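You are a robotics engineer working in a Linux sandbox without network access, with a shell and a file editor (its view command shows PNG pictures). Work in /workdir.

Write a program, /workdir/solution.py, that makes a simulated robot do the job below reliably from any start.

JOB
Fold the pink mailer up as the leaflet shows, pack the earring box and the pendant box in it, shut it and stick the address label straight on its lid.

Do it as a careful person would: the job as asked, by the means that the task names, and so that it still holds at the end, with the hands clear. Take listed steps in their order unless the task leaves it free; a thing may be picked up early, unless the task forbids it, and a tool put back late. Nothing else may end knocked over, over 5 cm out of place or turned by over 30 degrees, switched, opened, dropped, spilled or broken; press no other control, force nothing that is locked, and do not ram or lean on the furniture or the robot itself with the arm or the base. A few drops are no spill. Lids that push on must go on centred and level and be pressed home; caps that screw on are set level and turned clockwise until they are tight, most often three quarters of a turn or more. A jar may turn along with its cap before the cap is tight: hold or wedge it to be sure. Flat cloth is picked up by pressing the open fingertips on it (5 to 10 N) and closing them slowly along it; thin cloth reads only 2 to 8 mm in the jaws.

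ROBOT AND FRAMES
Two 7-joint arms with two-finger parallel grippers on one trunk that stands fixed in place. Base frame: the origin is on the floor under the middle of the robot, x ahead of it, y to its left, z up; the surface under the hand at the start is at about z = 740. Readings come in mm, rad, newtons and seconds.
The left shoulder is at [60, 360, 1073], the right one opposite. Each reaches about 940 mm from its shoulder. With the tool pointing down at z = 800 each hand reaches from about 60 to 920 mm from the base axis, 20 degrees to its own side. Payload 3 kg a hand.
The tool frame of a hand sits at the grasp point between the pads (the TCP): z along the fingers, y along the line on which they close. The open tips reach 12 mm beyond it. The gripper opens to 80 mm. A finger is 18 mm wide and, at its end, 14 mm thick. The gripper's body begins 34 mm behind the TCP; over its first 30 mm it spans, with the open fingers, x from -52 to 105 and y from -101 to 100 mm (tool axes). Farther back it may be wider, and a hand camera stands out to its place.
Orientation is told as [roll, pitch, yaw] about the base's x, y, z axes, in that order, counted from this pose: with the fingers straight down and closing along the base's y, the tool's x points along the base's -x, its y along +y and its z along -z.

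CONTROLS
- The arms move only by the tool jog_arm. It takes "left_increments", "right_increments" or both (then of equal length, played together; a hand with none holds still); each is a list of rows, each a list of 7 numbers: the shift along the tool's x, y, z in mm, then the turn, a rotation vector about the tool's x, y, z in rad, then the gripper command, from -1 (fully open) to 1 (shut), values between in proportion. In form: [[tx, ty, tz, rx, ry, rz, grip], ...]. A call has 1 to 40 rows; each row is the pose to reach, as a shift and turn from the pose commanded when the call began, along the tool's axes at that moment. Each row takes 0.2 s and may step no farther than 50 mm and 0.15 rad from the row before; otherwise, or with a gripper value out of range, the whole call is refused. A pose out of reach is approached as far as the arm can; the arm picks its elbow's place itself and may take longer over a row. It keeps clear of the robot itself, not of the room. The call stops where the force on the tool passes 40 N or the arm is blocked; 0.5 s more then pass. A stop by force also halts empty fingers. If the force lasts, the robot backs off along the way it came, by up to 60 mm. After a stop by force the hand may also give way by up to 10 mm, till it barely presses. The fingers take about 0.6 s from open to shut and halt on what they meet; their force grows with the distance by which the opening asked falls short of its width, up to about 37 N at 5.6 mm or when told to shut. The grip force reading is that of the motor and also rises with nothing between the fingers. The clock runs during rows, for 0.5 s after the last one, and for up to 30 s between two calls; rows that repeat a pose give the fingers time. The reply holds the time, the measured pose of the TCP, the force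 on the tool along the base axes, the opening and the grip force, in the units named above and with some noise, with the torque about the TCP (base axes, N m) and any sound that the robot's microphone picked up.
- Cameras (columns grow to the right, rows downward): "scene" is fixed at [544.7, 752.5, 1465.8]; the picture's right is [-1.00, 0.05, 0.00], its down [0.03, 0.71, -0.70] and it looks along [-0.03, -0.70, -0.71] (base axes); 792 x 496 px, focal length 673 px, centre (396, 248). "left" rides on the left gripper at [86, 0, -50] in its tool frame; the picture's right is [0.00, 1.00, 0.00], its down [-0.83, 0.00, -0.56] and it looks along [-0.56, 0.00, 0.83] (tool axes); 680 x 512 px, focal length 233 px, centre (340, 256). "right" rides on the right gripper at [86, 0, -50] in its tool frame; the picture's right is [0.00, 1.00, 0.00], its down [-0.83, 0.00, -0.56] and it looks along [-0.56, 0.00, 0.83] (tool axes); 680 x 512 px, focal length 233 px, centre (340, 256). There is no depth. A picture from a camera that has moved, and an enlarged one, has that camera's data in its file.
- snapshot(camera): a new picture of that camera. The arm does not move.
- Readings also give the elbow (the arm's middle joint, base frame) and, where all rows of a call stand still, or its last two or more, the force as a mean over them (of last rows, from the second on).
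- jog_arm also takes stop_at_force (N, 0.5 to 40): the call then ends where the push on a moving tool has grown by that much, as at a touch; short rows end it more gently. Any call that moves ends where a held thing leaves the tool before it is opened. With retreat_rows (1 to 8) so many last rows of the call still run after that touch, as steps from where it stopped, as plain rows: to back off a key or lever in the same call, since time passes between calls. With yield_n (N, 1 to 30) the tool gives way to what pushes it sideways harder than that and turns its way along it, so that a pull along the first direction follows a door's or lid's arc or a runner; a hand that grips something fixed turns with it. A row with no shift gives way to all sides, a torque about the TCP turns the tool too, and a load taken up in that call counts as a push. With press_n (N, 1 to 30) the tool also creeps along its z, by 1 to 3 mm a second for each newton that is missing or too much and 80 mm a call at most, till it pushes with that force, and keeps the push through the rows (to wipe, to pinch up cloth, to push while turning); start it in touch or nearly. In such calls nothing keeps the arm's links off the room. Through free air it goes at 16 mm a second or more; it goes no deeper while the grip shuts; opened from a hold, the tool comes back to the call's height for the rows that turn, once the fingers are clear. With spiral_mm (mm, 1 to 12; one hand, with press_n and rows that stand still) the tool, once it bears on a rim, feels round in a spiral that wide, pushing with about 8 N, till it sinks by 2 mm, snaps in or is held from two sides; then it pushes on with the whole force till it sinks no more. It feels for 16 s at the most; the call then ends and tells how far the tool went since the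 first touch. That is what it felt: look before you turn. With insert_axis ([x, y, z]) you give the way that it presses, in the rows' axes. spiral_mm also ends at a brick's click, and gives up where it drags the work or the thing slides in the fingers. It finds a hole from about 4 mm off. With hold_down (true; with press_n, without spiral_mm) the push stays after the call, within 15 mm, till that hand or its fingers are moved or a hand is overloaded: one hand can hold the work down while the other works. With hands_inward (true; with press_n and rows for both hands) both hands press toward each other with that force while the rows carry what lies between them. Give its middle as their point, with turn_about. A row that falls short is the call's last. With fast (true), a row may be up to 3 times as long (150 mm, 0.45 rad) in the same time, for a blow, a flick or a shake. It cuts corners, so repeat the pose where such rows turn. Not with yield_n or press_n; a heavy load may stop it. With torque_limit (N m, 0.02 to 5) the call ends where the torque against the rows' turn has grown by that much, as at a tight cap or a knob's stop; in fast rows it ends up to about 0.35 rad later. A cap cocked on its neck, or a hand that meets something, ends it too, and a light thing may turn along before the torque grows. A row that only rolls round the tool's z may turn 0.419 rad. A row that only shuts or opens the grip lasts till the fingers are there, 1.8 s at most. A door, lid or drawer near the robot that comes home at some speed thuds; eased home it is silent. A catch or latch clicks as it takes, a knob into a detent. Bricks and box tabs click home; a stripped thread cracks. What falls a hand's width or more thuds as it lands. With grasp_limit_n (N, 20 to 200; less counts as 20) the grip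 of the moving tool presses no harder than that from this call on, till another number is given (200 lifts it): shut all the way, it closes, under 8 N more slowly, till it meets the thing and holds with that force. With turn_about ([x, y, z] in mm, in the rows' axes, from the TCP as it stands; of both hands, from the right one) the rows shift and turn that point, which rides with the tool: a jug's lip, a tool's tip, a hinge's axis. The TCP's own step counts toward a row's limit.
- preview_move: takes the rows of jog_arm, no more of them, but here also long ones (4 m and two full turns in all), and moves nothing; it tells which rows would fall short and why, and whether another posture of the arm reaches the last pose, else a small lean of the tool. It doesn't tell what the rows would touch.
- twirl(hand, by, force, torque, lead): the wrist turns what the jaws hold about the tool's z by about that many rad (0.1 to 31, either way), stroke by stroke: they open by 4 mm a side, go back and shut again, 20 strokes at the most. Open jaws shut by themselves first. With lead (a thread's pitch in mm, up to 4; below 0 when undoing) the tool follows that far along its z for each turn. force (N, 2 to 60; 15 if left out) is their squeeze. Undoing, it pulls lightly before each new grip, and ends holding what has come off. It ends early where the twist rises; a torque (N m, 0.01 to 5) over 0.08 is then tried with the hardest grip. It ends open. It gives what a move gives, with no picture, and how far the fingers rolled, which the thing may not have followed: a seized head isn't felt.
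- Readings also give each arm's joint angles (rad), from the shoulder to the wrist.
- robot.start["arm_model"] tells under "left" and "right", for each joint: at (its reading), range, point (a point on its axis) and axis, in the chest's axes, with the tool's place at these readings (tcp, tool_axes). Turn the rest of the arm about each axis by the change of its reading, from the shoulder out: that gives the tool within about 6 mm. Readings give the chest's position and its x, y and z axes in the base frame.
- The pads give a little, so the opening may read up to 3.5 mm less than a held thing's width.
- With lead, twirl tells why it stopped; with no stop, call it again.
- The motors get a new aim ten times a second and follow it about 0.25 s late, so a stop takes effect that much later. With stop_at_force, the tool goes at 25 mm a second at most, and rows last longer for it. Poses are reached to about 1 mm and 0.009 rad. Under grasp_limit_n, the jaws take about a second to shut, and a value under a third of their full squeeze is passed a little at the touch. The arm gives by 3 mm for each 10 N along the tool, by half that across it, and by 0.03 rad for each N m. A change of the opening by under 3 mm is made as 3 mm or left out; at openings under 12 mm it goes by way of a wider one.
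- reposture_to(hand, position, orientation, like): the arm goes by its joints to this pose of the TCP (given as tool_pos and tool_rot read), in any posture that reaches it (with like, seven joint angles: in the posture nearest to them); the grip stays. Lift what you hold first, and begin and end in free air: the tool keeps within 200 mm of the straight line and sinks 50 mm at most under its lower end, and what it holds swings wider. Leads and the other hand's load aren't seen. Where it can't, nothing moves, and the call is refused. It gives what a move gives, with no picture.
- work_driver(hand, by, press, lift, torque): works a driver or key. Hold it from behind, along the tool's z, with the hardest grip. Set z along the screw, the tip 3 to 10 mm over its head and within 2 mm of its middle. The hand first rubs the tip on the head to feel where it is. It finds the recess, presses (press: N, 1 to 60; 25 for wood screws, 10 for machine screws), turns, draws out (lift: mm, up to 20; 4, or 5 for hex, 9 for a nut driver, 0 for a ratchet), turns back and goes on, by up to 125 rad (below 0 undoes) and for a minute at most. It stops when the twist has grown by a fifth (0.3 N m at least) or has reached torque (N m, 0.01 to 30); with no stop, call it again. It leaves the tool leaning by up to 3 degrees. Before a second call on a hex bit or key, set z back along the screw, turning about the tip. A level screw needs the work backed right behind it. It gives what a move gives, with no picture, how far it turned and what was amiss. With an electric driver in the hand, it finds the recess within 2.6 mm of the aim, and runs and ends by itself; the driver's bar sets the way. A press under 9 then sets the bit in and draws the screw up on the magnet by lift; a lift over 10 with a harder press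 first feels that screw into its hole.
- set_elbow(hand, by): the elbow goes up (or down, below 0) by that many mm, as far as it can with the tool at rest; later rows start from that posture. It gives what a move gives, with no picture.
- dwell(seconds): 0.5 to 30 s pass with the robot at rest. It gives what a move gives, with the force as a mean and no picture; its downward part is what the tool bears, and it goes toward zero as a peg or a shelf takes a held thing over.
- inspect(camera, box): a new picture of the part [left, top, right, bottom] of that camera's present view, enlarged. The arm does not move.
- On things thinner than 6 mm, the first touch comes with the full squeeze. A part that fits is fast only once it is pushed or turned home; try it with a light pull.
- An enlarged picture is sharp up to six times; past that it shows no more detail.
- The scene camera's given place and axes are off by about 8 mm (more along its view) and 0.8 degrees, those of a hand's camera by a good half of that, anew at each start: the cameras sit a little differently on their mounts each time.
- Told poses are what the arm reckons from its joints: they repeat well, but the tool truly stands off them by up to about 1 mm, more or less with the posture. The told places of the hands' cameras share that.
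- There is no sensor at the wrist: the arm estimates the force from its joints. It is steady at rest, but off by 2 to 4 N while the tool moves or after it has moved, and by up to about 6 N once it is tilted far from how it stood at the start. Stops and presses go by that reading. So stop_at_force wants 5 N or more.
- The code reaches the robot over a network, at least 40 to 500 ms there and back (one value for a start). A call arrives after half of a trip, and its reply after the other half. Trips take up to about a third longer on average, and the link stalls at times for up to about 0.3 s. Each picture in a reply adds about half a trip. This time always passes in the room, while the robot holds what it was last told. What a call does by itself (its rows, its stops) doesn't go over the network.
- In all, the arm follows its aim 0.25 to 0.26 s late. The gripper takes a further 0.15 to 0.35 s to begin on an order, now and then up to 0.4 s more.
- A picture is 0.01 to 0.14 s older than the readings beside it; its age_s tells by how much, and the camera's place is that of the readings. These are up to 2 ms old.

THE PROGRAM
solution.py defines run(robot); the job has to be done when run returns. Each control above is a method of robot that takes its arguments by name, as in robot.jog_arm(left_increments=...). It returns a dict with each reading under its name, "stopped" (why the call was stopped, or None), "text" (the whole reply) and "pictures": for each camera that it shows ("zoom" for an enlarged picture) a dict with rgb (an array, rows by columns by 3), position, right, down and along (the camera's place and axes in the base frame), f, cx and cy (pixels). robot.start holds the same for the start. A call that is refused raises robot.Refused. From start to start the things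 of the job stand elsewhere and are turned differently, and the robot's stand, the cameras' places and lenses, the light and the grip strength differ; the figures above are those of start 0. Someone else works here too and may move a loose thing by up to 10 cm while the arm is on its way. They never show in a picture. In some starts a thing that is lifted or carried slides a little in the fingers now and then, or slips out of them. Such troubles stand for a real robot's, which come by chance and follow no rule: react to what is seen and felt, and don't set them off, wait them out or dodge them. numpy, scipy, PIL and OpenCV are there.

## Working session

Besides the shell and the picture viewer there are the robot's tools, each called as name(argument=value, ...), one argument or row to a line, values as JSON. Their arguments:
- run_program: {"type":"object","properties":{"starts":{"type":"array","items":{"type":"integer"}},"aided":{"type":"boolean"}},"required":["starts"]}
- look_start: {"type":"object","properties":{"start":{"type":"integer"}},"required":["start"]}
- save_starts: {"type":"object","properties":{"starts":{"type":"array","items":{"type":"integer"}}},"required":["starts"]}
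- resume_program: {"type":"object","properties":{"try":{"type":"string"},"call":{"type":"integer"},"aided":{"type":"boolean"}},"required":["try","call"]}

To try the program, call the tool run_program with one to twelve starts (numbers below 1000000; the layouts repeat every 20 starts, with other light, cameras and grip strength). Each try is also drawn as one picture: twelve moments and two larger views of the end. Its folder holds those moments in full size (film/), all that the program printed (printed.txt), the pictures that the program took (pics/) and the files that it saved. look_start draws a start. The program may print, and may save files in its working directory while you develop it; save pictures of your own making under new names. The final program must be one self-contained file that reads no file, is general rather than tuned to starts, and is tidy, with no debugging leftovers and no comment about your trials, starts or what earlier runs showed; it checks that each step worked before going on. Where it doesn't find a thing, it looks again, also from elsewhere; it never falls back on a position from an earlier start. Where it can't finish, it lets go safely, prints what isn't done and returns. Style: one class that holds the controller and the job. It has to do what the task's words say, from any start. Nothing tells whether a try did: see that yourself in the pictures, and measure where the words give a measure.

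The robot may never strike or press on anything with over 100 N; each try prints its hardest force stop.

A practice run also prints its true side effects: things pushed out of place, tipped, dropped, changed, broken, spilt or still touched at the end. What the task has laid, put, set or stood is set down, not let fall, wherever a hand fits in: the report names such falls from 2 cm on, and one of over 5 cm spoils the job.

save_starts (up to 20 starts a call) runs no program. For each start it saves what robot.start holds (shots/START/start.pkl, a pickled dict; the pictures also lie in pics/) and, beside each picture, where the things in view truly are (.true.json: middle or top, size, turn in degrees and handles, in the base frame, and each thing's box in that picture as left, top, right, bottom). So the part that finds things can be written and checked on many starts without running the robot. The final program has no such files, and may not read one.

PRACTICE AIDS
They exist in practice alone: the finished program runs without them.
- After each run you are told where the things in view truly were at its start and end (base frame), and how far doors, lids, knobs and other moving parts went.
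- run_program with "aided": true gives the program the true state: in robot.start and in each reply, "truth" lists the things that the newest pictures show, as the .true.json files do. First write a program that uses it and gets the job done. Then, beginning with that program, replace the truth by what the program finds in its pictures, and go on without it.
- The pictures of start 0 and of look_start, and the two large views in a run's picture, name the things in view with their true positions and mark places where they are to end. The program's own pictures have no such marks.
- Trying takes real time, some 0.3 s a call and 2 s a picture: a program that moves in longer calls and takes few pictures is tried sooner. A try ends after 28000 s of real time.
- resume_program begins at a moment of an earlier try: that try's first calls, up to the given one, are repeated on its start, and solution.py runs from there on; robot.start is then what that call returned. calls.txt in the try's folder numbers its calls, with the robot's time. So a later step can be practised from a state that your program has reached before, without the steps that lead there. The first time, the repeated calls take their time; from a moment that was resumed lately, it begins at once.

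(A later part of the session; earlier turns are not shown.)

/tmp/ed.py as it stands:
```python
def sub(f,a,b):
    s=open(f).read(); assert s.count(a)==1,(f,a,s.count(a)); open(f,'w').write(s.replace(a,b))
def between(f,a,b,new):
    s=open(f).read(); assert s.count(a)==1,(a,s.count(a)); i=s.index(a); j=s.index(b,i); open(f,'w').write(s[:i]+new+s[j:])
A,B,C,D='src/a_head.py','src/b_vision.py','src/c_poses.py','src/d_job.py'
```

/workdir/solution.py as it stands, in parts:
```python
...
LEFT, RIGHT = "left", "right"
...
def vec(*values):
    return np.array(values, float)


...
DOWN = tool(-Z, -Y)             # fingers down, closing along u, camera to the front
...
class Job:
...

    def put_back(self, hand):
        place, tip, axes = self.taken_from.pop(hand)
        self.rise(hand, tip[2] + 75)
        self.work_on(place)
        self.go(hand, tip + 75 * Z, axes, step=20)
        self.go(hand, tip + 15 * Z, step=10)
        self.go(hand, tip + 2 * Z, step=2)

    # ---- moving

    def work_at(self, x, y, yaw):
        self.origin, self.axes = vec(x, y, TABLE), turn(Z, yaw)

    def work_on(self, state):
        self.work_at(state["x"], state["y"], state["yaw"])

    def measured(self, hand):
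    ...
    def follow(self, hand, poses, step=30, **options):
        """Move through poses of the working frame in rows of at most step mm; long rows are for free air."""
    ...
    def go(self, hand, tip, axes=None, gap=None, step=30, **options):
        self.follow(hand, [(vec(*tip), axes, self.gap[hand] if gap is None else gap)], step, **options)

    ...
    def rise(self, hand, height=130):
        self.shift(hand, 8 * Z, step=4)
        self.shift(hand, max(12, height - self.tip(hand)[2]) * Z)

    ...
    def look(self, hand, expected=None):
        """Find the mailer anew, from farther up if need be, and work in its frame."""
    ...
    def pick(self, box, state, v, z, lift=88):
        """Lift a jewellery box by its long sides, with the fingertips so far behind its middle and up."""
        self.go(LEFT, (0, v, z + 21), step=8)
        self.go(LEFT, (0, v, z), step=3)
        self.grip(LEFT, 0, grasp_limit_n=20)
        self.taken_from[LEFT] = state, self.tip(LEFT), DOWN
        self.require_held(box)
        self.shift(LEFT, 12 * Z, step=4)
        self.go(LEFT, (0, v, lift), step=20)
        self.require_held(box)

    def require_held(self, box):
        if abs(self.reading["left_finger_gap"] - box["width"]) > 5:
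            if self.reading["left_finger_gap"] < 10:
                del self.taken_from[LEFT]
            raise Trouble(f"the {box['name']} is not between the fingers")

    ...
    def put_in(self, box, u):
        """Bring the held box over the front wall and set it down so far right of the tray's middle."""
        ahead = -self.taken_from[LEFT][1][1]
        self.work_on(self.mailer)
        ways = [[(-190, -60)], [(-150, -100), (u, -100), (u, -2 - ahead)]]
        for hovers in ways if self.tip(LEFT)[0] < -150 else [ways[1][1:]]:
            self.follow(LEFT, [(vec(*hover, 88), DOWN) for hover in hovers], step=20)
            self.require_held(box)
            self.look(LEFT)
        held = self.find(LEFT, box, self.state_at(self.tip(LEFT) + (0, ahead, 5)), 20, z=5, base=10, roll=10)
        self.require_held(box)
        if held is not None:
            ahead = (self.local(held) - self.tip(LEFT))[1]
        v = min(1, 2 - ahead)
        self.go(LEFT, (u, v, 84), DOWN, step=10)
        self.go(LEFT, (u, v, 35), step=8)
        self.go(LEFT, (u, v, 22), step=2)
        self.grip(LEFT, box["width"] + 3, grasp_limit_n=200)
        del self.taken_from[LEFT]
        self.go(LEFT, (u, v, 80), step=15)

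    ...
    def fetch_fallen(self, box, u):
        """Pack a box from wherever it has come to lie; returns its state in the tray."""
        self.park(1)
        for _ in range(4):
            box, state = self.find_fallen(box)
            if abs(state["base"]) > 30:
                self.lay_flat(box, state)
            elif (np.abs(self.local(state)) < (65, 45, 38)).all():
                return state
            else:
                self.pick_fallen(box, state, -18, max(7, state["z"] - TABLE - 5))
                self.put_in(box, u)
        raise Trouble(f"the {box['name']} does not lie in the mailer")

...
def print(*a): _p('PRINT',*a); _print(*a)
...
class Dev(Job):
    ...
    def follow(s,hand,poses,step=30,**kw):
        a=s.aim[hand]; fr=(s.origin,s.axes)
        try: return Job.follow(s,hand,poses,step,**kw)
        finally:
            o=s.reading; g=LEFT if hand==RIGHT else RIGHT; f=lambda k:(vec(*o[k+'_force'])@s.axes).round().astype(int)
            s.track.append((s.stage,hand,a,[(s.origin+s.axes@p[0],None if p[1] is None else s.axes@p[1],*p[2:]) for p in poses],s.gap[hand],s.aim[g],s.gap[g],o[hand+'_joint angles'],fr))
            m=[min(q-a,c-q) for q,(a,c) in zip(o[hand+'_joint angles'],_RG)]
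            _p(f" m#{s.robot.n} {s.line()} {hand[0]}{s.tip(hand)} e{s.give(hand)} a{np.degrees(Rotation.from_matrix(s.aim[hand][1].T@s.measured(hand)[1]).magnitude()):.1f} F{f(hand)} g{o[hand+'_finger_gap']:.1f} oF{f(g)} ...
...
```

```bash
cd /workdir && python3 - <<'EOF'
exec(open('/tmp/ed.py').read())
between(D,'    def put_back','    # ---- moving','''    def put_back(self, hand):
        """Return a box or the label to where it was taken from, unless the box gets away first."""
        place, tip, axes = self.taken_from.pop(hand)
        self.rise(hand, tip[2] + 75)
        self.work_on(place)
        for height, step in ((75, 20), (25, 10), (2, 2)):
            if hand == RIGHT or self.reading["left_finger_gap"] > 10:
                self.go(hand, tip + height * Z, axes, step=step)

''')
between(D,"        ways = [[(-190, -60)]","            self.require_held(box)\n            self.look(LEFT)",'''        legs = [[(u, -100), (u, -2 - ahead)]]
        if self.tip(LEFT)[0] < -150:
            legs = [[(-190, -60)], [(-150, -100), *legs[0]]]
        for leg in legs:
            self.follow(LEFT, [(vec(*hover, 88), DOWN) for hover in leg], step=20)
''')
sub(D,'''(65, 45, 38)).all():
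''','''(65, 45, 38)).all():
                if box["colour"] == "cream":
                    print(f"The {box['name']} lies in the mailer with its underside up.")
''')
EOF
./mk2 final && awk 'length>120' solution.py; python3 -m pyflakes solution.py 2>&1 | head; wc -l solution.py; sed -n '/# ---- packing/,/# ---- shutting/p' solution.py; sed -n '/^def locate_fallen/,/^def table_edge/p' solution.py; cp solution.py tmp/final_v4.py; rm -rf tmp/src_v8; cp -r src tmp/src_v8
```

```text
python3.13: No module named pyflakes
1521 solution.py
    # ---- packing

    def pick(self, box, state, v, z, lift=88):
        """Lift a jewellery box by its long sides, with the fingertips so far behind its middle and up."""
        self.go(LEFT, (0, v, z + 21), step=8)
        self.go(LEFT, (0, v, z), step=3)
        self.grip(LEFT, 0, grasp_limit_n=20)
        self.taken_from[LEFT] = state, self.tip(LEFT), DOWN
        self.require_held(box)
        self.shift(LEFT, 12 * Z, step=4)
        self.go(LEFT, (0, v, lift), step=20)
        self.require_held(box)

    def require_held(self, box):
        if abs(self.reading["left_finger_gap"] - box["width"]) > 5:
            if self.reading["left_finger_gap"] < 10:
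                del self.taken_from[LEFT]
            raise Trouble(f"the {box['name']} is not between the fingers")

    def pick_off_board(self, box):
        state = self.close_in(LEFT, box, BOARD_HEIGHT + BOX_LID_HEIGHT,
                              [(520, 320, 200), (620, 300, 260), (450, 400, 260)],
                              [[(vec(0, -6, 110), DOWN, box["width"] + 24)], [(vec(0, -6, 55), None)]], z=5)
        floor = BOARD_HEIGHT if state["z"] - TABLE - BOX_LID_HEIGHT > BOARD_HEIGHT / 2 else 0
        self.pick(box, state, -6, floor + 7)

    def find_fallen(self, box):
        """Look down from several sides for a box that got away; returns the part that shows, and its state.

        A box that fell on a wall of the tray may lie near it with its cream underside up.
        """
        self.work_on(self.mailer)
        self.rise(LEFT, 250)
        views = []
        for u, v, yaw in ((-250, -20, 0), (0, -30, 0), (70, 0, -90), (-70, 30, 60)):
            self.go(LEFT, (u - 20 * self.failures, v, 250), turn(Z, yaw) @ DOWN, gap=80, step=45)
            views.append(self.view(LEFT))
        underside = slab(box["name"], "cream", box["width"], box["length"], 6)
        for shown, around, reach in ((box, (-130, 0, 0), 340), (underside, (0, -30, 0), 110)):
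            state = locate_fallen(views, shown, self.origin + self.axes @ around, reach)
            if state:
                return shown, state
        raise Trouble(f"the {box['name']} is not found")

    def pick_fallen(self, box, state, v, z, lift=88):
        self.work_on(state)
        self.follow(LEFT, [(vec(0, v, 250), DOWN, box["width"] + 20), (vec(0, v, z + 60), DOWN)])
        self.pick(box, state, v, z, lift)

    def lay_flat(self, box, state):
        """Stand a leaning box on its low end before the tray, and lay it down by letting it turn in the fingers."""
        high, pitch, half = np.sign(state["base"]), abs(state["base"]), box["length"] / 2
        self.pick_fallen(box, state, high * 12 * cos(pitch), state["z"] - TABLE + 12 * sin(pitch) - 9, lift=130)
        self.work_on(self.mailer)
        pads = [(half + 12) * heading(a) + BOX_LID_HEIGHT * heading(a + 90) for a in span(pitch, 10, 3)]
        arc = [(vec(0, high * (along - half) - 115, up - 9), DOWN) for along, up in pads]
        self.follow(LEFT, [(vec(*arc[0][0][:2], z), DOWN) for z in (130, arc[0][0][2] + 15)], step=20)
        self.require_held(box)
        self.follow(LEFT, arc, step=3)
        self.grip(LEFT, box["width"] + 20, grasp_limit_n=200)
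        del self.taken_from[LEFT]

    def put_in(self, box, u):
        """Bring the held box over the front wall and set it down so far right of the tray's middle."""
        ahead = -self.taken_from[LEFT][1][1]
        self.work_on(self.mailer)
        legs = [[(u, -100), (u, -2 - ahead)]]
        if self.tip(LEFT)[0] < -150:
            legs = [[(-190, -60)], [(-150, -100), *legs[0]]]
        for leg in legs:
            self.follow(LEFT, [(vec(*hover, 88), DOWN) for hover in leg], step=20)
            self.require_held(box)
            self.look(LEFT)
        held = self.find(LEFT, box, self.state_at(self.tip(LEFT) + (0, ahead, 5)), 20, z=5, base=10, roll=10)
        self.require_held(box)
        if held is not None:
            ahead = (self.local(held) - self.tip(LEFT))[1]
        v = min(1, 2 - ahead)
        self.go(LEFT, (u, v, 84), DOWN, step=10)
        self.go(LEFT, (u, v, 35), step=8)
        self.go(LEFT, (u, v, 22), step=2)
        self.grip(LEFT, box["width"] + 3, grasp_limit_n=200)
        del self.taken_from[LEFT]
        self.go(LEFT, (u, v, 80), step=15)

    def seen_packed(self, box, u):
        """The box's state if it shows where it was put, else None."""
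        self.go(LEFT, (u, -10, 110), DOWN, gap=80)
        state, _, share = fit([self.view(LEFT)], box, self.state_at((u, 2, 3 + BOX_LID_HEIGHT)), dict(x=9, y=9, yaw=9))
        return state if share > 0.6 else None

    def fetch_fallen(self, box, u):
        """Pack a box from wherever it has come to lie; returns its state in the tray."""
        self.park(1)
        for _ in range(4):
            box, state = self.find_fallen(box)
            if abs(state["base"]) > 30:
                self.lay_flat(box, state)
            elif (np.abs(self.local(state)) < (65, 45, 38)).all():
                if box["colour"] == "cream":
                    print(f"The {box['name']} lies in the mailer with its underside up.")
                return state
            else:
                self.pick_fallen(box, state, -18, max(7, state["z"] - TABLE - 5))
                self.put_in(box, u)
        raise Trouble(f"the {box['name']} does not lie in the mailer")

    def pack(self, box):
        """Put a box in the tray, beside the other one."""
        u = 25 if not self.packed else np.clip(self.packed[0] - 49 * np.sign(self.packed[0]), -32, 32)
        state = None
        if not self.failures:
            self.pick_off_board(box)
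            self.put_in(box, u)
            state = self.seen_packed(box, u)
        self.packed.append(self.local(state or self.fetch_fallen(box, u))[0])
        self.follow(LEFT, [(vec(u - 20, -50, max(130, self.tip(LEFT)[2])), DOWN), (vec(-190, -60, 130), None)])

    # ---- shutting
def locate_fallen(views, box, around, reach):
    """A jewellery box within reach of a point on the table, flat or leaning; None if it is not there."""
    masks = [cv2.morphologyEx(cv2.medianBlur(np.float32(evidence(view, box["colour"]) > 0), 5), cv2.MORPH_CLOSE,
                              np.ones((9, 9))) for view in views]
    grid = np.mgrid[-reach:reach:4, -reach:reach:4, 12:70:6].reshape(3, reach // 2, -1).T + around
    votes = np.array([sample(cv2.GaussianBlur(mask, (0, 0), 8), project(view, grid)).ravel()
                      for view, mask in zip(views, masks)])
    points, total = grid.reshape(-1, 3), np.sqrt(votes).sum(0)
    seen = [(view, mask) for view, mask, vote in zip(views, masks, votes[:, total.argmax()]) if vote > 0.2]
    if len(seen) < 2:
        return None

    def score(state):
        """Colour that is covered counts for more than colour that is missing, as walls may hide it."""
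        return sum((draw(view, solids(box, state)) * (mask - 0.3)).sum() for view, mask in seen)
    peak = (total > 0.9 * total.max()) & (np.linalg.norm(points - points[total.argmax()], axis=1) < box["length"])
    fits = []
    for pitch in range(-75, 76, 25):
        guess = dict(zip("xyz", points[peak].mean(0)), yaw=FACING, base=pitch)
        for key, most in [("yaw", 75), *[(key, most) for most in (30, 20, 10) for key in ("x", "y", "z", "yaw")]]:
            guess = max(({**guess, key: guess[key] + by} for by in span(-most, most, 10)), key=score)
        whole = [view for view, _ in seen if len(contour(view, box, guess)) > 35]
        if len(whole) > 1:
            fits.append(fit(whole, box, guess, dict(x=15, y=15, z=15, yaw=15, base=15, roll=15)))
    resting = [state for state, _, share in fits if share > 0.35 and score(state) > 0
               and abs(state["roll"]) < 35 and -8 < solids(box, state)[0][:, 2].min() - TABLE < 35]
    return max(resting, key=score, default=None)


def table_edge(views):
```

run_program(
  starts=[4000,4001,4002,4003,4004,4005,4006,4007,4008,4009],
)

```text
start 4000: the program ran to its end; ended at 965 s after 493 calls; force stops 0; side effects: none; picture: runs/117_start4000/film.png
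truly, at the start (base frame, mm): pink mailer middle [499.0, -15.0, 741.0], turned -111.0 degrees; earring box middle [484.0, 326.0, 760.0], turned -101.0 degrees; pink mailer inside top [503.0, -16.0, 743.0], turned -111.0 degrees; pendant box middle [592.0, 306.0, 760.0], turned -101.0 degrees; address label middle [504.0, -295.0, 815.0], turned -115.0 degrees; label feeder middle [543.0, -313.0, 777.0], turned -115.0 degrees; pink mailer right back ear middle [541.0, -141.0, 741.0], turned to 0.0 degrees (shut 90.0, open 0.0); pink mailer right lid wing middle [623.0, -162.0, 741.0], turned to 0.0 degrees (shut 90.0, open 0.0); pink mailer right wall top middle [447.0, -153.0, 741.0], turned to 0.0 degrees (shut 90.0, open 0.0); pink mailer right outer wall middle [459.0, -122.0, 741.0], turned to -0.0 degrees (shut 90.0, open 0.0); pink mailer right inner wall middle [436.0, -185.0, 741.0], turned to 0.0 degrees (shut 90.0, open 0.0); pink mailer left inner wall middle [563.0, 155.0, 741.0], turned to 0.0 degrees (shut 90.0, open 0.0); pink mailer back wall middle [579.0, -45.0, 741.0], turned to -0.0 degrees (shut 90.0, open 0.0); pink mailer left wall top middle [551.0, 124.0, 741.0], turned to 0.0 degrees (shut 90.0, open 0.0); order board middle [543.0, 315.0, 745.0], turned -101.0 degrees; pink mailer left front ear middle [458.0, 111.0, 741.0], turned to -0.0 degrees (shut 90.0, open 0.0)
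truly, at the end (base frame, mm): address label middle [515.0, 9.0, 802.0], turned -89.0 degrees; label feeder middle [543.0, -313.0, 777.0], turned -115.0 degrees; order board middle [543.0, 315.0, 745.0], turned -101.0 degrees; pink mailer left wall top middle [516.0, 110.0, 803.0], turned to 89.4 degrees (shut 90.0, open 0.0); pink mailer left outer wall middle [516.0, 113.0, 772.0], turned to 89.5 degrees (shut 90.0, open 0.0); pink mailer left inner wall middle [516.0, 106.0, 773.0], turned to 90.0 degrees (shut 90.0, open 0.0); pink mailer right wall top middle [519.0, -51.0, 803.0], turned to 88.2 degrees (shut 90.0, open 0.0); pink mailer right outer wall middle [519.0, -54.0, 772.0], turned to 89.5 degrees (shut 90.0, open 0.0); pink mailer lid middle [518.0, 30.0, 800.0], turned to 91.5 degrees (shut 90.0, open 0.0); pink mailer right inner wall middle [518.0, -47.0, 773.0], turned to 91.1 degrees (shut 90.0, open 0.0); pink mailer right lid wing middle [520.0, -42.0, 778.0], turned to 90.3 degrees (shut 90.0, open 0.0); pink mailer front wall middle [463.0, 29.0, 772.0], turned to 89.4 degrees (shut 90.0, open 0.0); pink mailer back wall middle [571.0, 31.0, 772.0], turned to 91.0 degrees (shut 90.0, open 0.0)
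truly, parts that move: pink mailer right back ear turns from 90 (shut) to 0 (open) degrees: 0 at the start, 0 to 144.5 on the way, 89.5 at the end; pink mailer right lid wing turns from 90 (shut) to 0 (open) degrees: 0 at the start, 0 to 153.4 on the way, 90.3 at the end; pink mailer right wall top turns from 90 (shut) to 0 (open) degrees: 0 at the start, -0.2 to 98.3 on the way, 88.2 at the end; pink mailer right outer wall turns from 90 (shut) to 0 (open) degrees: -0 at the start, -0 to 90.4 on the way, 89.5 at the end; pink mailer right inner wall turns from 90 (shut) to 0 (open) degrees: 0 at the start, -0.1 to 108.2 on the way, 91.1 at the end; pink mailer left inner wall turns from 90 (shut) to 0 (open) degrees: 0 at the start, 0 to 108.2 on the way, 90 at the end; pink mailer back wall turns from 90 (shut) to 0 (open) degrees: -0 at the start, -0 to 91.3 on the way, 91 at the end; pink mailer left wall top turns from 90 (shut) to 0 (open) degrees: 0 at the start, -0.1 to 98 on the way, 89.4 at the end
The mailer is folded, packed, shut and labelled.

start 4001: the program ran to its end; ended at 1249 s after 654 calls; force stops 4, the hardest at 40 N; side effects: none; picture: runs/117_start4001/film.png
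truly, at the start (base frame, mm): pink mailer middle [489.0, -33.0, 741.0], turned -53.0 degrees; earring box middle [480.0, 288.0, 760.0], turned -89.0 degrees; pink mailer inside top [492.0, -31.0, 743.0], turned -53.0 degrees; pendant box middle [590.0, 290.0, 760.0], turned -89.0 degrees; address label middle [519.0, -320.0, 815.0], turned -108.0 degrees; label feeder middle [560.0, -333.0, 777.0], turned -108.0 degrees; pink mailer right inner wall middle [597.0, -178.0, 741.0], turned to 0.0 degrees (shut 90.0, open 0.0); pink mailer right wall top middle [577.0, -152.0, 741.0], turned to 0.0 degrees (shut 90.0, open 0.0); order board middle [540.0, 289.0, 745.0], turned -89.0 degrees; pink mailer right outer wall middle [557.0, -125.0, 741.0], turned to -0.0 degrees (shut 90.0, open 0.0); pink mailer right front ear middle [484.0, -166.0, 741.0], turned to -0.0 degrees (shut 90.0, open 0.0); pink mailer right back ear middle [617.0, -67.0, 741.0], turned to 0.0 degrees (shut 90.0, open 0.0); pink mailer left lid wing middle [566.0, 143.0, 741.0], turned to 0.0 degrees (shut 90.0, open 0.0); pink mailer front wall middle [421.0, -84.0, 741.0], turned to 0.0 degrees (shut 90.0, open 0.0); pink mailer left back ear middle [493.0, 100.0, 741.0], turned to 0.0 degrees (shut 90.0, open 0.0); pink mailer right lid wing middle [679.0, -8.0, 741.0], turned to 0.0 degrees (shut 90.0, open 0.0)
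truly, at the end (base frame, mm): address label middle [520.0, 6.0, 802.0], turned -89.0 degrees; label feeder middle [560.0, -333.0, 777.0], turned -108.0 degrees; order board middle [540.0, 289.0, 745.0], turned -89.0 degrees; pink mailer left wall top middle [521.0, 108.0, 803.0], turned to 87.2 degrees (shut 90.0, open 0.0); pink mailer left outer wall middle [521.0, 111.0, 772.0], turned to 89.6 degrees (shut 90.0, open 0.0); pink mailer left inner wall middle [521.0, 104.0, 773.0], turned to 92.2 degrees (shut 90.0, open 0.0); pink mailer left lid wing middle [522.0, 98.0, 778.0], turned to 94.5 degrees (shut 90.0, open 0.0); pink mailer right wall top middle [524.0, -52.0, 803.0], turned to 87.8 degrees (shut 90.0, open 0.0); pink mailer right outer wall middle [524.0, -56.0, 772.0], turned to 89.5 degrees (shut 90.0, open 0.0); pink mailer lid middle [523.0, 28.0, 800.0], turned to 91.5 degrees (shut 90.0, open 0.0); pink mailer right inner wall middle [524.0, -49.0, 773.0], turned to 91.5 degrees (shut 90.0, open 0.0); pink mailer right lid wing middle [525.0, -44.0, 778.0], turned to 91.0 degrees (shut 90.0, open 0.0); pink mailer front wall middle [468.0, 27.0, 772.0], turned to 89.4 degrees (shut 90.0, open 0.0); pink mailer tuck flap middle [471.0, 27.0, 771.0], turned to 88.1 degrees (shut 90.0, open 0.0); pink mailer back wall middle [576.0, 29.0, 772.0], turned to 91.0 degrees (shut 90.0, open 0.0)
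truly, parts that move: pink mailer right inner wall turns from 90 (shut) to 0 (open) degrees: 0 at the start, 0 to 139 on the way, 91.5 at the end; pink mailer right wall top turns from 90 (shut) to 0 (open) degrees: 0 at the start, -0.2 to 89.1 on the way, 87.8 at the end; pink mailer right outer wall turns from 90 (shut) to 0 (open) degrees: -0 at the start, -0 to 90.5 on the way, 89.5 at the end; pink mailer right front ear turns from 90 (shut) to 0 (open) degrees: -0 at the start, -34.1 to 147.7 on the way, 89.5 at the end; pink mailer right back ear turns from 90 (shut) to 0 (open) degrees: 0 at the start, 0 to 145.1 on the way, 89.5 at the end; pink mailer left lid wing turns from 90 (shut) to 0 (open) degrees: 0 at the start, -0.3 to 161.4 on the way, 94.5 at the end; pink mailer front wall turns from 90 (shut) to 0 (open) degrees: 0 at the start, 0 to 148.5 on the way, 89.4 at the end; pink mailer left back ear turns from 90 (shut) to 0 (open) degrees: 0 at the start, 0 to 151.2 on the way, 89.5 at the end
Could not lock the right wall: the tabs do not click
Could not lock the right wall: the tabs do not click
The mailer is folded, packed, shut and labelled.

start 4002: the program ran to its end; ended at 1051 s after 505 calls; force stops 0; side effects: none; picture: runs/117_start4002/film.png
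truly, at the start (base frame, mm): pink mailer middle [476.0, -40.0, 741.0], turned -73.0 degrees; earring box middle [490.0, 332.0, 760.0], turned -98.0 degrees; pink mailer inside top [480.0, -39.0, 743.0], turned -73.0 degrees; pendant box middle [599.0, 317.0, 760.0], turned -98.0 degrees; address label middle [546.0, -328.0, 815.0], turned -65.0 degrees; order board middle [549.0, 324.0, 745.0], turned -98.0 degrees; pink mailer right outer wall middle [510.0, -149.0, 741.0], turned to -0.0 degrees (shut 90.0, open 0.0); pink mailer right wall top middle [520.0, -181.0, 741.0], turned to 0.0 degrees (shut 90.0, open 0.0); pink mailer right front ear middle [428.0, -164.0, 741.0], turned to -0.0 degrees (shut 90.0, open 0.0); pink mailer right inner wall middle [530.0, -213.0, 741.0], turned to 0.0 degrees (shut 90.0, open 0.0); pink mailer right back ear middle [586.0, -114.0, 741.0], turned to 0.0 degrees (shut 90.0, open 0.0); label feeder middle [585.0, -311.0, 777.0], turned -65.0 degrees; pink mailer front wall middle [396.0, -65.0, 741.0], turned to 0.0 degrees (shut 90.0, open 0.0); pink mailer back wall middle [557.0, -14.0, 741.0], turned to -0.0 degrees (shut 90.0, open 0.0); pink mailer right lid wing middle [664.0, -79.0, 741.0], turned to 0.0 degrees (shut 90.0, open 0.0); pink mailer left lid wing middle [608.0, 101.0, 741.0], turned to 0.0 degrees (shut 90.0, open 0.0)
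truly, at the end (base frame, mm): address label middle [520.0, 8.0, 802.0], turned -89.0 degrees; label feeder middle [585.0, -311.0, 777.0], turned -65.0 degrees; order board middle [549.0, 324.0, 745.0], turned -98.0 degrees; pink mailer left wall top middle [521.0, 110.0, 803.0], turned to 89.5 degrees (shut 90.0, open 0.0); pink mailer left outer wall middle [520.0, 114.0, 772.0], turned to 89.5 degrees (shut 90.0, open 0.0); pink mailer left inner wall middle [521.0, 106.0, 773.0], turned to 89.8 degrees (shut 90.0, open 0.0); pink mailer right wall top middle [523.0, -50.0, 803.0], turned to 89.2 degrees (shut 90.0, open 0.0); pink mailer right outer wall middle [523.0, -54.0, 772.0], turned to 89.5 degrees (shut 90.0, open 0.0); pink mailer lid middle [522.0, 30.0, 800.0], turned to 91.5 degrees (shut 90.0, open 0.0); pink mailer right inner wall middle [523.0, -46.0, 773.0], turned to 90.1 degrees (shut 90.0, open 0.0); pink mailer right lid wing middle [524.0, -42.0, 778.0], turned to 91.0 degrees (shut 90.0, open 0.0); pink mailer front wall middle [468.0, 29.0, 772.0], turned to 89.4 degrees (shut 90.0, open 0.0); pink mailer tuck flap middle [471.0, 29.0, 771.0], turned to 88.1 degrees (shut 90.0, open 0.0); pink mailer back wall middle [575.0, 31.0, 772.0], turned to 91.0 degrees (shut 90.0, open 0.0); black jar lid middle [660.0, 590.0, 747.0], turned 90.0 degrees
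truly, parts that move: pink mailer right outer wall turns from 90 (shut) to 0 (open) degrees: -0 at the start, -0 to 90.4 on the way, 89.5 at the end; pink mailer right wall top turns from 90 (shut) to 0 (open) degrees: 0 at the start, -0.2 to 99.3 on the way, 89.2 at the end; pink mailer right front ear turns from 90 (shut) to 0 (open) degrees: -0 at the start, -28.7 to 148.7 on the way, 89.5 at the end; pink mailer right inner wall turns from 90 (shut) to 0 (open) degrees: 0 at the start, 0 to 108.6 on the way, 90.1 at the end; pink mailer right back ear turns from 90 (shut) to 0 (open) degrees: 0 at the start, 0 to 145.7 on the way, 89.5 at the end; pink mailer front wall turns from 90 (shut) to 0 (open) degrees: 0 at the start, 0 to 147.2 on the way, 89.4 at the end; pink mailer back wall turns from 90 (shut) to 0 (open) degrees: -0 at the start, -0 to 91.3 on the way, 91 at the end; pink mailer right lid wing turns from 90 (shut) to 0 (open) degrees: 0 at the start, 0 to 154.4 on the way, 91 at the end
The mailer is folded, packed, shut and labelled.

start 4003: the program ran to its end; ended at 915 s after 492 calls; force stops 0; side effects: none; picture: runs/117_start4003/film.png
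truly, at the start (base frame, mm): pink mailer middle [493.0, -17.0, 741.0], turned -84.0 degrees; earring box middle [504.0, 320.0, 760.0], turned -72.0 degrees; pink mailer inside top [497.0, -17.0, 743.0], turned -84.0 degrees; pendant box middle [609.0, 353.0, 760.0], turned -72.0 degrees; address label middle [529.0, -309.0, 815.0], turned -62.0 degrees; label feeder middle [567.0, -289.0, 777.0], turned -62.0 degrees; pink mailer right wall top middle [507.0, -164.0, 741.0], turned to 0.0 degrees (shut 90.0, open 0.0); pink mailer right outer wall middle [504.0, -131.0, 741.0], turned to -0.0 degrees (shut 90.0, open 0.0); pink mailer right inner wall middle [510.0, -197.0, 741.0], turned to 0.0 degrees (shut 90.0, open 0.0); pink mailer right back ear middle [585.0, -112.0, 741.0], turned to 0.0 degrees (shut 90.0, open 0.0); pink mailer right front ear middle [420.0, -128.0, 741.0], turned to -0.0 degrees (shut 90.0, open 0.0); pink mailer right lid wing middle [669.0, -95.0, 741.0], turned to 0.0 degrees (shut 90.0, open 0.0); order board middle [561.0, 338.0, 745.0], turned -72.0 degrees; pink mailer back wall middle [577.0, -9.0, 741.0], turned to -0.0 degrees (shut 90.0, open 0.0); pink mailer front wall middle [409.0, -25.0, 741.0], turned to 0.0 degrees (shut 90.0, open 0.0); pink mailer lid middle [659.0, -1.0, 741.0], turned to -0.0 degrees (shut 90.0, open 0.0)
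truly, at the end (base frame, mm): address label middle [518.0, 10.0, 802.0], turned -90.0 degrees; label feeder middle [567.0, -289.0, 777.0], turned -62.0 degrees; order board middle [561.0, 338.0, 745.0], turned -72.0 degrees; pink mailer left wall top middle [521.0, 112.0, 803.0], turned to 87.5 degrees (shut 90.0, open 0.0); pink mailer left outer wall middle [521.0, 115.0, 772.0], turned to 89.5 degrees (shut 90.0, open 0.0); pink mailer left inner wall middle [521.0, 108.0, 773.0], turned to 91.9 degrees (shut 90.0, open 0.0); pink mailer right wall top middle [520.0, -48.0, 803.0], turned to 88.3 degrees (shut 90.0, open 0.0); pink mailer lid middle [521.0, 32.0, 800.0], turned to 91.5 degrees (shut 90.0, open 0.0); pink mailer right outer wall middle [520.0, -52.0, 772.0], turned to 89.5 degrees (shut 90.0, open 0.0); pink mailer right inner wall middle [520.0, -44.0, 773.0], turned to 91.1 degrees (shut 90.0, open 0.0); pink mailer right lid wing middle [521.0, -40.0, 778.0], turned to 91.2 degrees (shut 90.0, open 0.0); pink mailer front wall middle [466.0, 32.0, 772.0], turned to 89.4 degrees (shut 90.0, open 0.0); pink mailer tuck flap middle [469.0, 32.0, 771.0], turned to 88.1 degrees (shut 90.0, open 0.0); pink mailer back wall middle [574.0, 32.0, 772.0], turned to 91.0 degrees (shut 90.0, open 0.0)
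truly, parts that move: pink mailer right wall top turns from 90 (shut) to 0 (open) degrees: 0 at the start, -0.2 to 99.3 on the way, 88.3 at the end; pink mailer right outer wall turns from 90 (shut) to 0 (open) degrees: -0 at the start, -0 to 90.4 on the way, 89.5 at the end; pink mailer right inner wall turns from 90 (shut) to 0 (open) degrees: 0 at the start, 0 to 107.3 on the way, 91.1 at the end; pink mailer right back ear turns from 90 (shut) to 0 (open) degrees: 0 at the start, 0 to 145.2 on the way, 89.5 at the end; pink mailer right front ear turns from 90 (shut) to 0 (open) degrees: -0 at the start, -29.6 to 147.3 on the way, 89.5 at the end; pink mailer right lid wing turns from 90 (shut) to 0 (open) degrees: 0 at the start, 0 to 155.1 on the way, 91.2 at the end; pink mailer back wall turns from 90 (shut) to 0 (open) degrees: -0 at the start, -0 to 91.3 on the way, 91 at the end; pink mailer front wall turns from 90 (shut) to 0 (open) degrees: 0 at the start, 0 to 147.4 on the way, 89.4 at the end
The mailer is folded, packed, shut and labelled.

start 4004: the program ran to its end; ended at 1028 s after 499 calls; force stops 0; side effects: none; picture: runs/117_start4004/film.png
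truly, at the start (base frame, mm): pink mailer middle [515.0, -1.0, 741.0], turned -78.0 degrees; earring box middle [508.0, 299.0, 760.0], turned -105.0 degrees; pink mailer inside top [519.0, 0.0, 743.0], turned -78.0 degrees; pendant box middle [614.0, 269.0, 760.0], turned -105.0 degrees; address label middle [561.0, -309.0, 815.0], turned -112.0 degrees; order board middle [566.0, 283.0, 745.0], turned -105.0 degrees; pink mailer right outer wall middle [538.0, -113.0, 741.0], turned to -0.0 degrees (shut 90.0, open 0.0); pink mailer right wall top middle [544.0, -146.0, 741.0], turned to 0.0 degrees (shut 90.0, open 0.0); pink mailer right front ear middle [454.0, -119.0, 741.0], turned to -0.0 degrees (shut 90.0, open 0.0); pink mailer right inner wall middle [551.0, -179.0, 741.0], turned to 0.0 degrees (shut 90.0, open 0.0); pink mailer right back ear middle [617.0, -86.0, 741.0], turned to 0.0 degrees (shut 90.0, open 0.0); pink mailer left inner wall middle [478.0, 176.0, 741.0], turned to 0.0 degrees (shut 90.0, open 0.0); pink mailer front wall middle [432.0, -18.0, 741.0], turned to 0.0 degrees (shut 90.0, open 0.0); label feeder middle [601.0, -325.0, 777.0], turned -112.0 degrees; pink mailer left wall top middle [485.0, 144.0, 741.0], turned to 0.0 degrees (shut 90.0, open 0.0); pink mailer back wall middle [598.0, 16.0, 741.0], turned to -0.0 degrees (shut 90.0, open 0.0)
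truly, at the end (base frame, mm): address label middle [516.0, 10.0, 802.0], turned -89.0 degrees; label feeder middle [601.0, -325.0, 777.0], turned -112.0 degrees; order board middle [566.0, 283.0, 745.0], turned -105.0 degrees; pink mailer left wall top middle [518.0, 111.0, 803.0], turned to 88.1 degrees (shut 90.0, open 0.0); pink mailer left outer wall middle [518.0, 114.0, 772.0], turned to 89.5 degrees (shut 90.0, open 0.0); pink mailer left inner wall middle [518.0, 107.0, 773.0], turned to 91.2 degrees (shut 90.0, open 0.0); pink mailer right wall top middle [518.0, -49.0, 803.0], turned to 88.0 degrees (shut 90.0, open 0.0); pink mailer right outer wall middle [518.0, -53.0, 772.0], turned to 89.5 degrees (shut 90.0, open 0.0); pink mailer lid middle [518.0, 31.0, 800.0], turned to 91.5 degrees (shut 90.0, open 0.0); pink mailer right inner wall middle [518.0, -45.0, 773.0], turned to 91.3 degrees (shut 90.0, open 0.0); pink mailer right lid wing middle [519.0, -41.0, 778.0], turned to 91.3 degrees (shut 90.0, open 0.0); pink mailer front wall middle [464.0, 31.0, 772.0], turned to 89.4 degrees (shut 90.0, open 0.0); pink mailer tuck flap middle [467.0, 31.0, 771.0], turned to 88.1 degrees (shut 90.0, open 0.0); pink mailer back wall middle [571.0, 31.0, 772.0], turned to 91.0 degrees (shut 90.0, open 0.0); black jar lid middle [660.0, 590.0, 747.0], turned 90.0 degrees
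truly, parts that move: pink mailer right outer wall turns from 90 (shut) to 0 (open) degrees: -0 at the start, -0 to 90.4 on the way, 89.5 at the end; pink mailer right wall top turns from 90 (shut) to 0 (open) degrees: 0 at the start, -0.2 to 98.3 on the way, 88 at the end; pink mailer right front ear turns from 90 (shut) to 0 (open) degrees: -0 at the start, -27.9 to 148 on the way, 89.5 at the end; pink mailer right inner wall turns from 90 (shut) to 0 (open) degrees: 0 at the start, -0.1 to 109.3 on the way, 91.3 at the end; pink mailer right back ear turns from 90 (shut) to 0 (open) degrees: 0 at the start, 0 to 145.2 on the way, 89.5 at the end; pink mailer left inner wall turns from 90 (shut) to 0 (open) degrees: 0 at the start, 0 to 104.7 on the way, 91.2 at the end; pink mailer front wall turns from 90 (shut) to 0 (open) degrees: 0 at the start, 0 to 147 on the way, 89.4 at the end; pink mailer left wall top turns from 90 (shut) to 0 (open) degrees: 0 at the start, -0.1 to 98.1 on the way, 88.1 at the end
The mailer is folded, packed, shut and labelled.

start 4005: the program ran to its end; ended at 1100 s after 507 calls; force stops 1, the hardest at 40 N; side effects: none; picture: runs/117_start4005/film.png
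truly, at the start (base frame, mm): pink mailer middle [474.0, -27.0, 741.0], turned -89.0 degrees; earring box middle [486.0, 299.0, 760.0], turned -100.0 degrees; pink mailer inside top [478.0, -27.0, 743.0], turned -89.0 degrees; pendant box middle [594.0, 280.0, 760.0], turned -100.0 degrees; address label middle [566.0, -322.0, 815.0], turned -59.0 degrees; label feeder middle [603.0, -299.0, 777.0], turned -59.0 degrees; order board middle [545.0, 289.0, 745.0], turned -100.0 degrees; pink mailer left inner wall middle [472.0, 154.0, 741.0], turned to 0.0 degrees (shut 90.0, open 0.0); pink mailer left lid wing middle [641.0, 70.0, 741.0], turned to 0.0 degrees (shut 90.0, open 0.0); pink mailer left back ear middle [556.0, 78.0, 741.0], turned to 0.0 degrees (shut 90.0, open 0.0); pink mailer left wall top middle [472.0, 121.0, 741.0], turned to 0.0 degrees (shut 90.0, open 0.0); pink mailer left outer wall middle [473.0, 87.0, 741.0], turned to -0.0 degrees (shut 90.0, open 0.0); pink mailer right inner wall middle [477.0, -208.0, 741.0], turned to 0.0 degrees (shut 90.0, open 0.0); pink mailer right back ear middle [559.0, -129.0, 741.0], turned to 0.0 degrees (shut 90.0, open 0.0); pink mailer right lid wing middle [644.0, -119.0, 741.0], turned to 0.0 degrees (shut 90.0, open 0.0); pink mailer right wall top middle [477.0, -175.0, 741.0], turned to 0.0 degrees (shut 90.0, open 0.0)
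truly, at the end (base frame, mm): address label middle [525.0, 11.0, 802.0], turned -89.0 degrees; label feeder middle [603.0, -299.0, 777.0], turned -59.0 degrees; order board middle [545.0, 289.0, 745.0], turned -100.0 degrees; pink mailer left wall top middle [527.0, 113.0, 803.0], turned to 90.0 degrees (shut 90.0, open 0.0); pink mailer left outer wall middle [527.0, 116.0, 772.0], turned to 89.5 degrees (shut 90.0, open 0.0); pink mailer left inner wall middle [527.0, 109.0, 773.0], turned to 89.3 degrees (shut 90.0, open 0.0); pink mailer right wall top middle [528.0, -48.0, 803.0], turned to 88.3 degrees (shut 90.0, open 0.0); pink mailer lid middle [528.0, 32.0, 800.0], turned to 91.5 degrees (shut 90.0, open 0.0); pink mailer right outer wall middle [528.0, -51.0, 772.0], turned to 89.5 degrees (shut 90.0, open 0.0); pink mailer right inner wall middle [528.0, -44.0, 773.0], turned to 91.1 degrees (shut 90.0, open 0.0); pink mailer right lid wing middle [529.0, -39.0, 778.0], turned to 90.9 degrees (shut 90.0, open 0.0); pink mailer front wall middle [473.0, 32.0, 772.0], turned to 89.4 degrees (shut 90.0, open 0.0); pink mailer back wall middle [581.0, 33.0, 772.0], turned to 91.0 degrees (shut 90.0, open 0.0)
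truly, parts that move: pink mailer left inner wall turns from 90 (shut) to 0 (open) degrees: 0 at the start, 0 to 99.8 on the way, 89.3 at the end; pink mailer left lid wing turns from 90 (shut) to 0 (open) degrees: 0 at the start, -0.1 to 163.1 on the way, 96 at the end; pink mailer left back ear turns from 90 (shut) to 0 (open) degrees: 0 at the start, 0 to 149.3 on the way, 89.5 at the end; pink mailer left wall top turns from 90 (shut) to 0 (open) degrees: 0 at the start, -0.1 to 98.6 on the way, 90 at the end; pink mailer left outer wall turns from 90 (shut) to 0 (open) degrees: -0 at the start, -0 to 90.4 on the way, 89.5 at the end; pink mailer right inner wall turns from 90 (shut) to 0 (open) degrees: 0 at the start, 0 to 109.2 on the way, 91.1 at the end; pink mailer right back ear turns from 90 (shut) to 0 (open) degrees: 0 at the start, 0 to 143.7 on the way, 89.5 at the end; pink mailer right lid wing turns from 90 (shut) to 0 (open) degrees: 0 at the start, 0 to 154.2 on the way, 90.9 at the end
The mailer is folded, packed, shut and labelled.

start 4006: the program ran to its end; ended at 610 s after 319 calls; force stops 1, the hardest at 40 N; side effects: none; picture: runs/117_start4006/film.png
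truly, at the start (base frame, mm): pink mailer middle [486.0, 5.0, 741.0], turned -65.0 degrees; earring box middle [491.0, 308.0, 760.0], turned -66.0 degrees; pink mailer inside top [490.0, 6.0, 743.0], turned -65.0 degrees; pendant box middle [591.0, 353.0, 760.0], turned -66.0 degrees; address label middle [487.0, -319.0, 815.0], turned -79.0 degrees; pink mailer right inner wall middle [562.0, -160.0, 741.0], turned to 0.0 degrees (shut 90.0, open 0.0); pink mailer right wall top middle [548.0, -130.0, 741.0], turned to 0.0 degrees (shut 90.0, open 0.0); label feeder middle [529.0, -311.0, 777.0], turned -79.0 degrees; pink mailer right outer wall middle [534.0, -99.0, 741.0], turned to -0.0 degrees (shut 90.0, open 0.0); order board middle [546.0, 332.0, 745.0], turned -66.0 degrees; pink mailer right front ear middle [454.0, -124.0, 741.0], turned to -0.0 degrees (shut 90.0, open 0.0); pink mailer right back ear middle [605.0, -55.0, 741.0], turned to 0.0 degrees (shut 90.0, open 0.0); pink mailer right lid wing middle [678.0, -11.0, 741.0], turned to 0.0 degrees (shut 90.0, open 0.0); pink mailer front wall middle [409.0, -31.0, 741.0], turned to 0.0 degrees (shut 90.0, open 0.0); pink mailer left lid wing middle [599.0, 160.0, 741.0], turned to 0.0 degrees (shut 90.0, open 0.0); pink mailer back wall middle [563.0, 40.0, 741.0], turned to -0.0 degrees (shut 90.0, open 0.0)
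truly, at the end (base frame, mm): pink mailer middle [513.0, 31.0, 741.0], turned -80.0 degrees; earring box middle [491.0, 308.0, 760.0], turned -66.0 degrees; pink mailer inside top [517.0, 32.0, 743.0], turned -80.0 degrees; pendant box middle [591.0, 353.0, 760.0], turned -66.0 degrees; address label middle [487.0, -319.0, 815.0], turned -79.0 degrees; order board middle [546.0, 332.0, 745.0], turned -66.0 degrees; pink mailer left wall top middle [491.0, 152.0, 792.0], turned to 41.7 degrees (shut 90.0, open 0.0); label feeder middle [529.0, -311.0, 777.0], turned -79.0 degrees; pink mailer right front ear middle [495.0, -55.0, 773.0], turned to 86.6 degrees (shut 90.0, open 0.0); pink mailer left inner wall middle [496.0, 124.0, 805.0], turned to 69.1 degrees (shut 90.0, open 0.0); pink mailer right inner wall middle [545.0, -147.0, 742.0], turned to 0.1 degrees (shut 90.0, open 0.0); pink mailer left lid wing middle [628.0, 148.0, 822.0], turned to 0.1 degrees (shut 90.0, open 0.0); pink mailer right wall top middle [539.0, -114.0, 742.0], turned to -0.1 degrees (shut 90.0, open 0.0); pink mailer right lid wing middle [662.0, -38.0, 822.0], turned to 0.8 degrees (shut 90.0, open 0.0); pink mailer right back ear middle [587.0, -47.0, 777.0], turned to 65.0 degrees (shut 90.0, open 0.0); pink mailer right outer wall middle [533.0, -81.0, 742.0], turned to 0.3 degrees (shut 90.0, open 0.0)
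truly, parts that move: pink mailer right inner wall turns from 90 (shut) to 0 (open) degrees: 0 at the start, 0 to 0.2 on the way, 0.1 at the end; pink mailer right wall top turns from 90 (shut) to 0 (open) degrees: 0 at the start, -0.2 to 0.1 on the way, -0.1 at the end; pink mailer right outer wall turns from 90 (shut) to 0 (open) degrees: -0 at the start, -0 to 0.9 on the way, 0.3 at the end; pink mailer right front ear turns from 90 (shut) to 0 (open) degrees: -0 at the start, -31.6 to 147.3 on the way, 86.6 at the end; pink mailer right back ear turns from 90 (shut) to 0 (open) degrees: 0 at the start, 0 to 138.5 on the way, 65 at the end; pink mailer right lid wing turns from 90 (shut) to 0 (open) degrees: 0 at the start, 0 to 0.8 on the way, 0.8 at the end; pink mailer front wall turns from 90 (shut) to 0 (open) degrees: 0 at the start, 0 to 147.9 on the way, 84.7 at the end; pink mailer left lid wing turns from 90 (shut) to 0 (open) degrees: 0 at the start, 0 to 0.1 on the way, 0.1 at the end
Could not raise the back wall and lock the left wall: the tabs do not click
Could not raise the back wall and lock the left wall: the right hand falls 18.0 mm short
Could not raise the back wall and lock the left wall: the right hand falls 21.0 mm short
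Could not raise the back wall and lock the left wall: the right hand falls 18.0 mm short
Not done: raise the back wall and lock the left wall; turn the right back ear in again; lock the right wall; set the tray square; pack the pendant box; pack the earring box; fold the tuck flap and right lid wing; fold the left lid wing; shut the lid; stick the label on; press the label down

start 4007: the program ran to its end; ended at 986 s after 530 calls; force stops 1, the hardest at 43 N; side effects: none; picture: runs/117_start4007/film.png
truly, at the start (base frame, mm): pink mailer middle [491.0, -16.0, 741.0], turned -67.0 degrees; earring box middle [502.0, 297.0, 760.0], turned -89.0 degrees; pink mailer inside top [495.0, -14.0, 743.0], turned -67.0 degrees; pendant box middle [612.0, 299.0, 760.0], turned -89.0 degrees; address label middle [536.0, -314.0, 815.0], turned -74.0 degrees; order board middle [562.0, 298.0, 745.0], turned -89.0 degrees; label feeder middle [578.0, -302.0, 777.0], turned -74.0 degrees; pink mailer right wall top middle [549.0, -152.0, 741.0], turned to 0.0 degrees (shut 90.0, open 0.0); pink mailer right inner wall middle [562.0, -182.0, 741.0], turned to 0.0 degrees (shut 90.0, open 0.0); pink mailer right front ear middle [456.0, -144.0, 741.0], turned to -0.0 degrees (shut 90.0, open 0.0); pink mailer right outer wall middle [536.0, -120.0, 741.0], turned to -0.0 degrees (shut 90.0, open 0.0); pink mailer right back ear middle [608.0, -78.0, 741.0], turned to 0.0 degrees (shut 90.0, open 0.0); pink mailer front wall middle [414.0, -49.0, 741.0], turned to 0.0 degrees (shut 90.0, open 0.0); black jar lid middle [660.0, 590.0, 747.0], turned 90.0 degrees; pink mailer left lid wing middle [609.0, 137.0, 741.0], turned to 0.0 degrees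 (shut 90.0, open 0.0); pink mailer back wall middle [569.0, 18.0, 741.0], turned to -0.0 degrees (shut 90.0, open 0.0)
truly, at the end (base frame, mm): address label middle [515.0, 12.0, 802.0], turned -91.0 degrees; label feeder middle [578.0, -302.0, 777.0], turned -74.0 degrees; order board middle [562.0, 298.0, 745.0], turned -89.0 degrees; pink mailer left wall top middle [520.0, 114.0, 803.0], turned to 89.1 degrees (shut 90.0, open 0.0); pink mailer left outer wall middle [520.0, 117.0, 772.0], turned to 89.5 degrees (shut 90.0, open 0.0); pink mailer left inner wall middle [520.0, 110.0, 773.0], turned to 90.2 degrees (shut 90.0, open 0.0); pink mailer right wall top middle [516.0, -46.0, 803.0], turned to 89.1 degrees (shut 90.0, open 0.0); pink mailer lid middle [518.0, 34.0, 800.0], turned to 91.5 degrees (shut 90.0, open 0.0); pink mailer right outer wall middle [515.0, -50.0, 772.0], turned to 89.5 degrees (shut 90.0, open 0.0); pink mailer right inner wall middle [516.0, -42.0, 773.0], turned to 90.2 degrees (shut 90.0, open 0.0); pink mailer right lid wing middle [517.0, -38.0, 778.0], turned to 91.1 degrees (shut 90.0, open 0.0); pink mailer front wall middle [463.0, 35.0, 772.0], turned to 89.4 degrees (shut 90.0, open 0.0); pink mailer tuck flap middle [466.0, 35.0, 771.0], turned to 88.1 degrees (shut 90.0, open 0.0); pink mailer back wall middle [571.0, 33.0, 772.0], turned to 91.0 degrees (shut 90.0, open 0.0)
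truly, parts that move: pink mailer right wall top turns from 90 (shut) to 0 (open) degrees: 0 at the start, -0.1 to 99 on the way, 89.1 at the end; pink mailer right inner wall turns from 90 (shut) to 0 (open) degrees: 0 at the start, 0 to 109.3 on the way, 90.2 at the end; pink mailer right front ear turns from 90 (shut) to 0 (open) degrees: -0 at the start, -34.1 to 147.6 on the way, 89.5 at the end; pink mailer right outer wall turns from 90 (shut) to 0 (open) degrees: -0 at the start, -0 to 90.4 on the way, 89.5 at the end; pink mailer right back ear turns from 90 (shut) to 0 (open) degrees: 0 at the start, 0 to 144.9 on the way, 89.5 at the end; pink mailer front wall turns from 90 (shut) to 0 (open) degrees: 0 at the start, 0 to 148.5 on the way, 89.4 at the end; pink mailer left lid wing turns from 90 (shut) to 0 (open) degrees: 0 at the start, -0.3 to 158.5 on the way, 93.2 at the end; pink mailer back wall turns from 90 (shut) to 0 (open) degrees: -0 at the start, -0 to 91.3 on the way, 91 at the end
Could not crease the left wall: the left inner wall stays flat
The mailer is folded, packed, shut and labelled.

start 4008: the program ran to its end; ended at 1002 s after 501 calls; force stops 0; side effects: none; picture: runs/117_start4008/film.png
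truly, at the start (base frame, mm): pink mailer middle [494.0, 24.0, 741.0], turned -63.0 degrees; earring box middle [506.0, 353.0, 760.0], turned -112.0 degrees; pink mailer inside top [498.0, 26.0, 743.0], turned -63.0 degrees; pendant box middle [608.0, 311.0, 760.0], turned -112.0 degrees; address label middle [563.0, -308.0, 815.0], turned -84.0 degrees; pink mailer right inner wall middle [578.0, -137.0, 741.0], turned to 0.0 degrees (shut 90.0, open 0.0); label feeder middle [605.0, -304.0, 777.0], turned -84.0 degrees; pink mailer right wall top middle [562.0, -107.0, 741.0], turned to 0.0 degrees (shut 90.0, open 0.0); pink mailer right back ear middle [616.0, -30.0, 741.0], turned to 0.0 degrees (shut 90.0, open 0.0); pink mailer right outer wall middle [547.0, -77.0, 741.0], turned to -0.0 degrees (shut 90.0, open 0.0); pink mailer right lid wing middle [687.0, 17.0, 741.0], turned to 0.0 degrees (shut 90.0, open 0.0); pink mailer right front ear middle [468.0, -106.0, 741.0], turned to -0.0 degrees (shut 90.0, open 0.0); order board middle [561.0, 330.0, 745.0], turned -112.0 degrees; pink mailer back wall middle [570.0, 63.0, 741.0], turned to -0.0 degrees (shut 90.0, open 0.0); pink mailer left lid wing middle [600.0, 185.0, 741.0], turned to 0.0 degrees (shut 90.0, open 0.0); pink mailer lid middle [643.0, 101.0, 741.0], turned to -0.0 degrees (shut 90.0, open 0.0)
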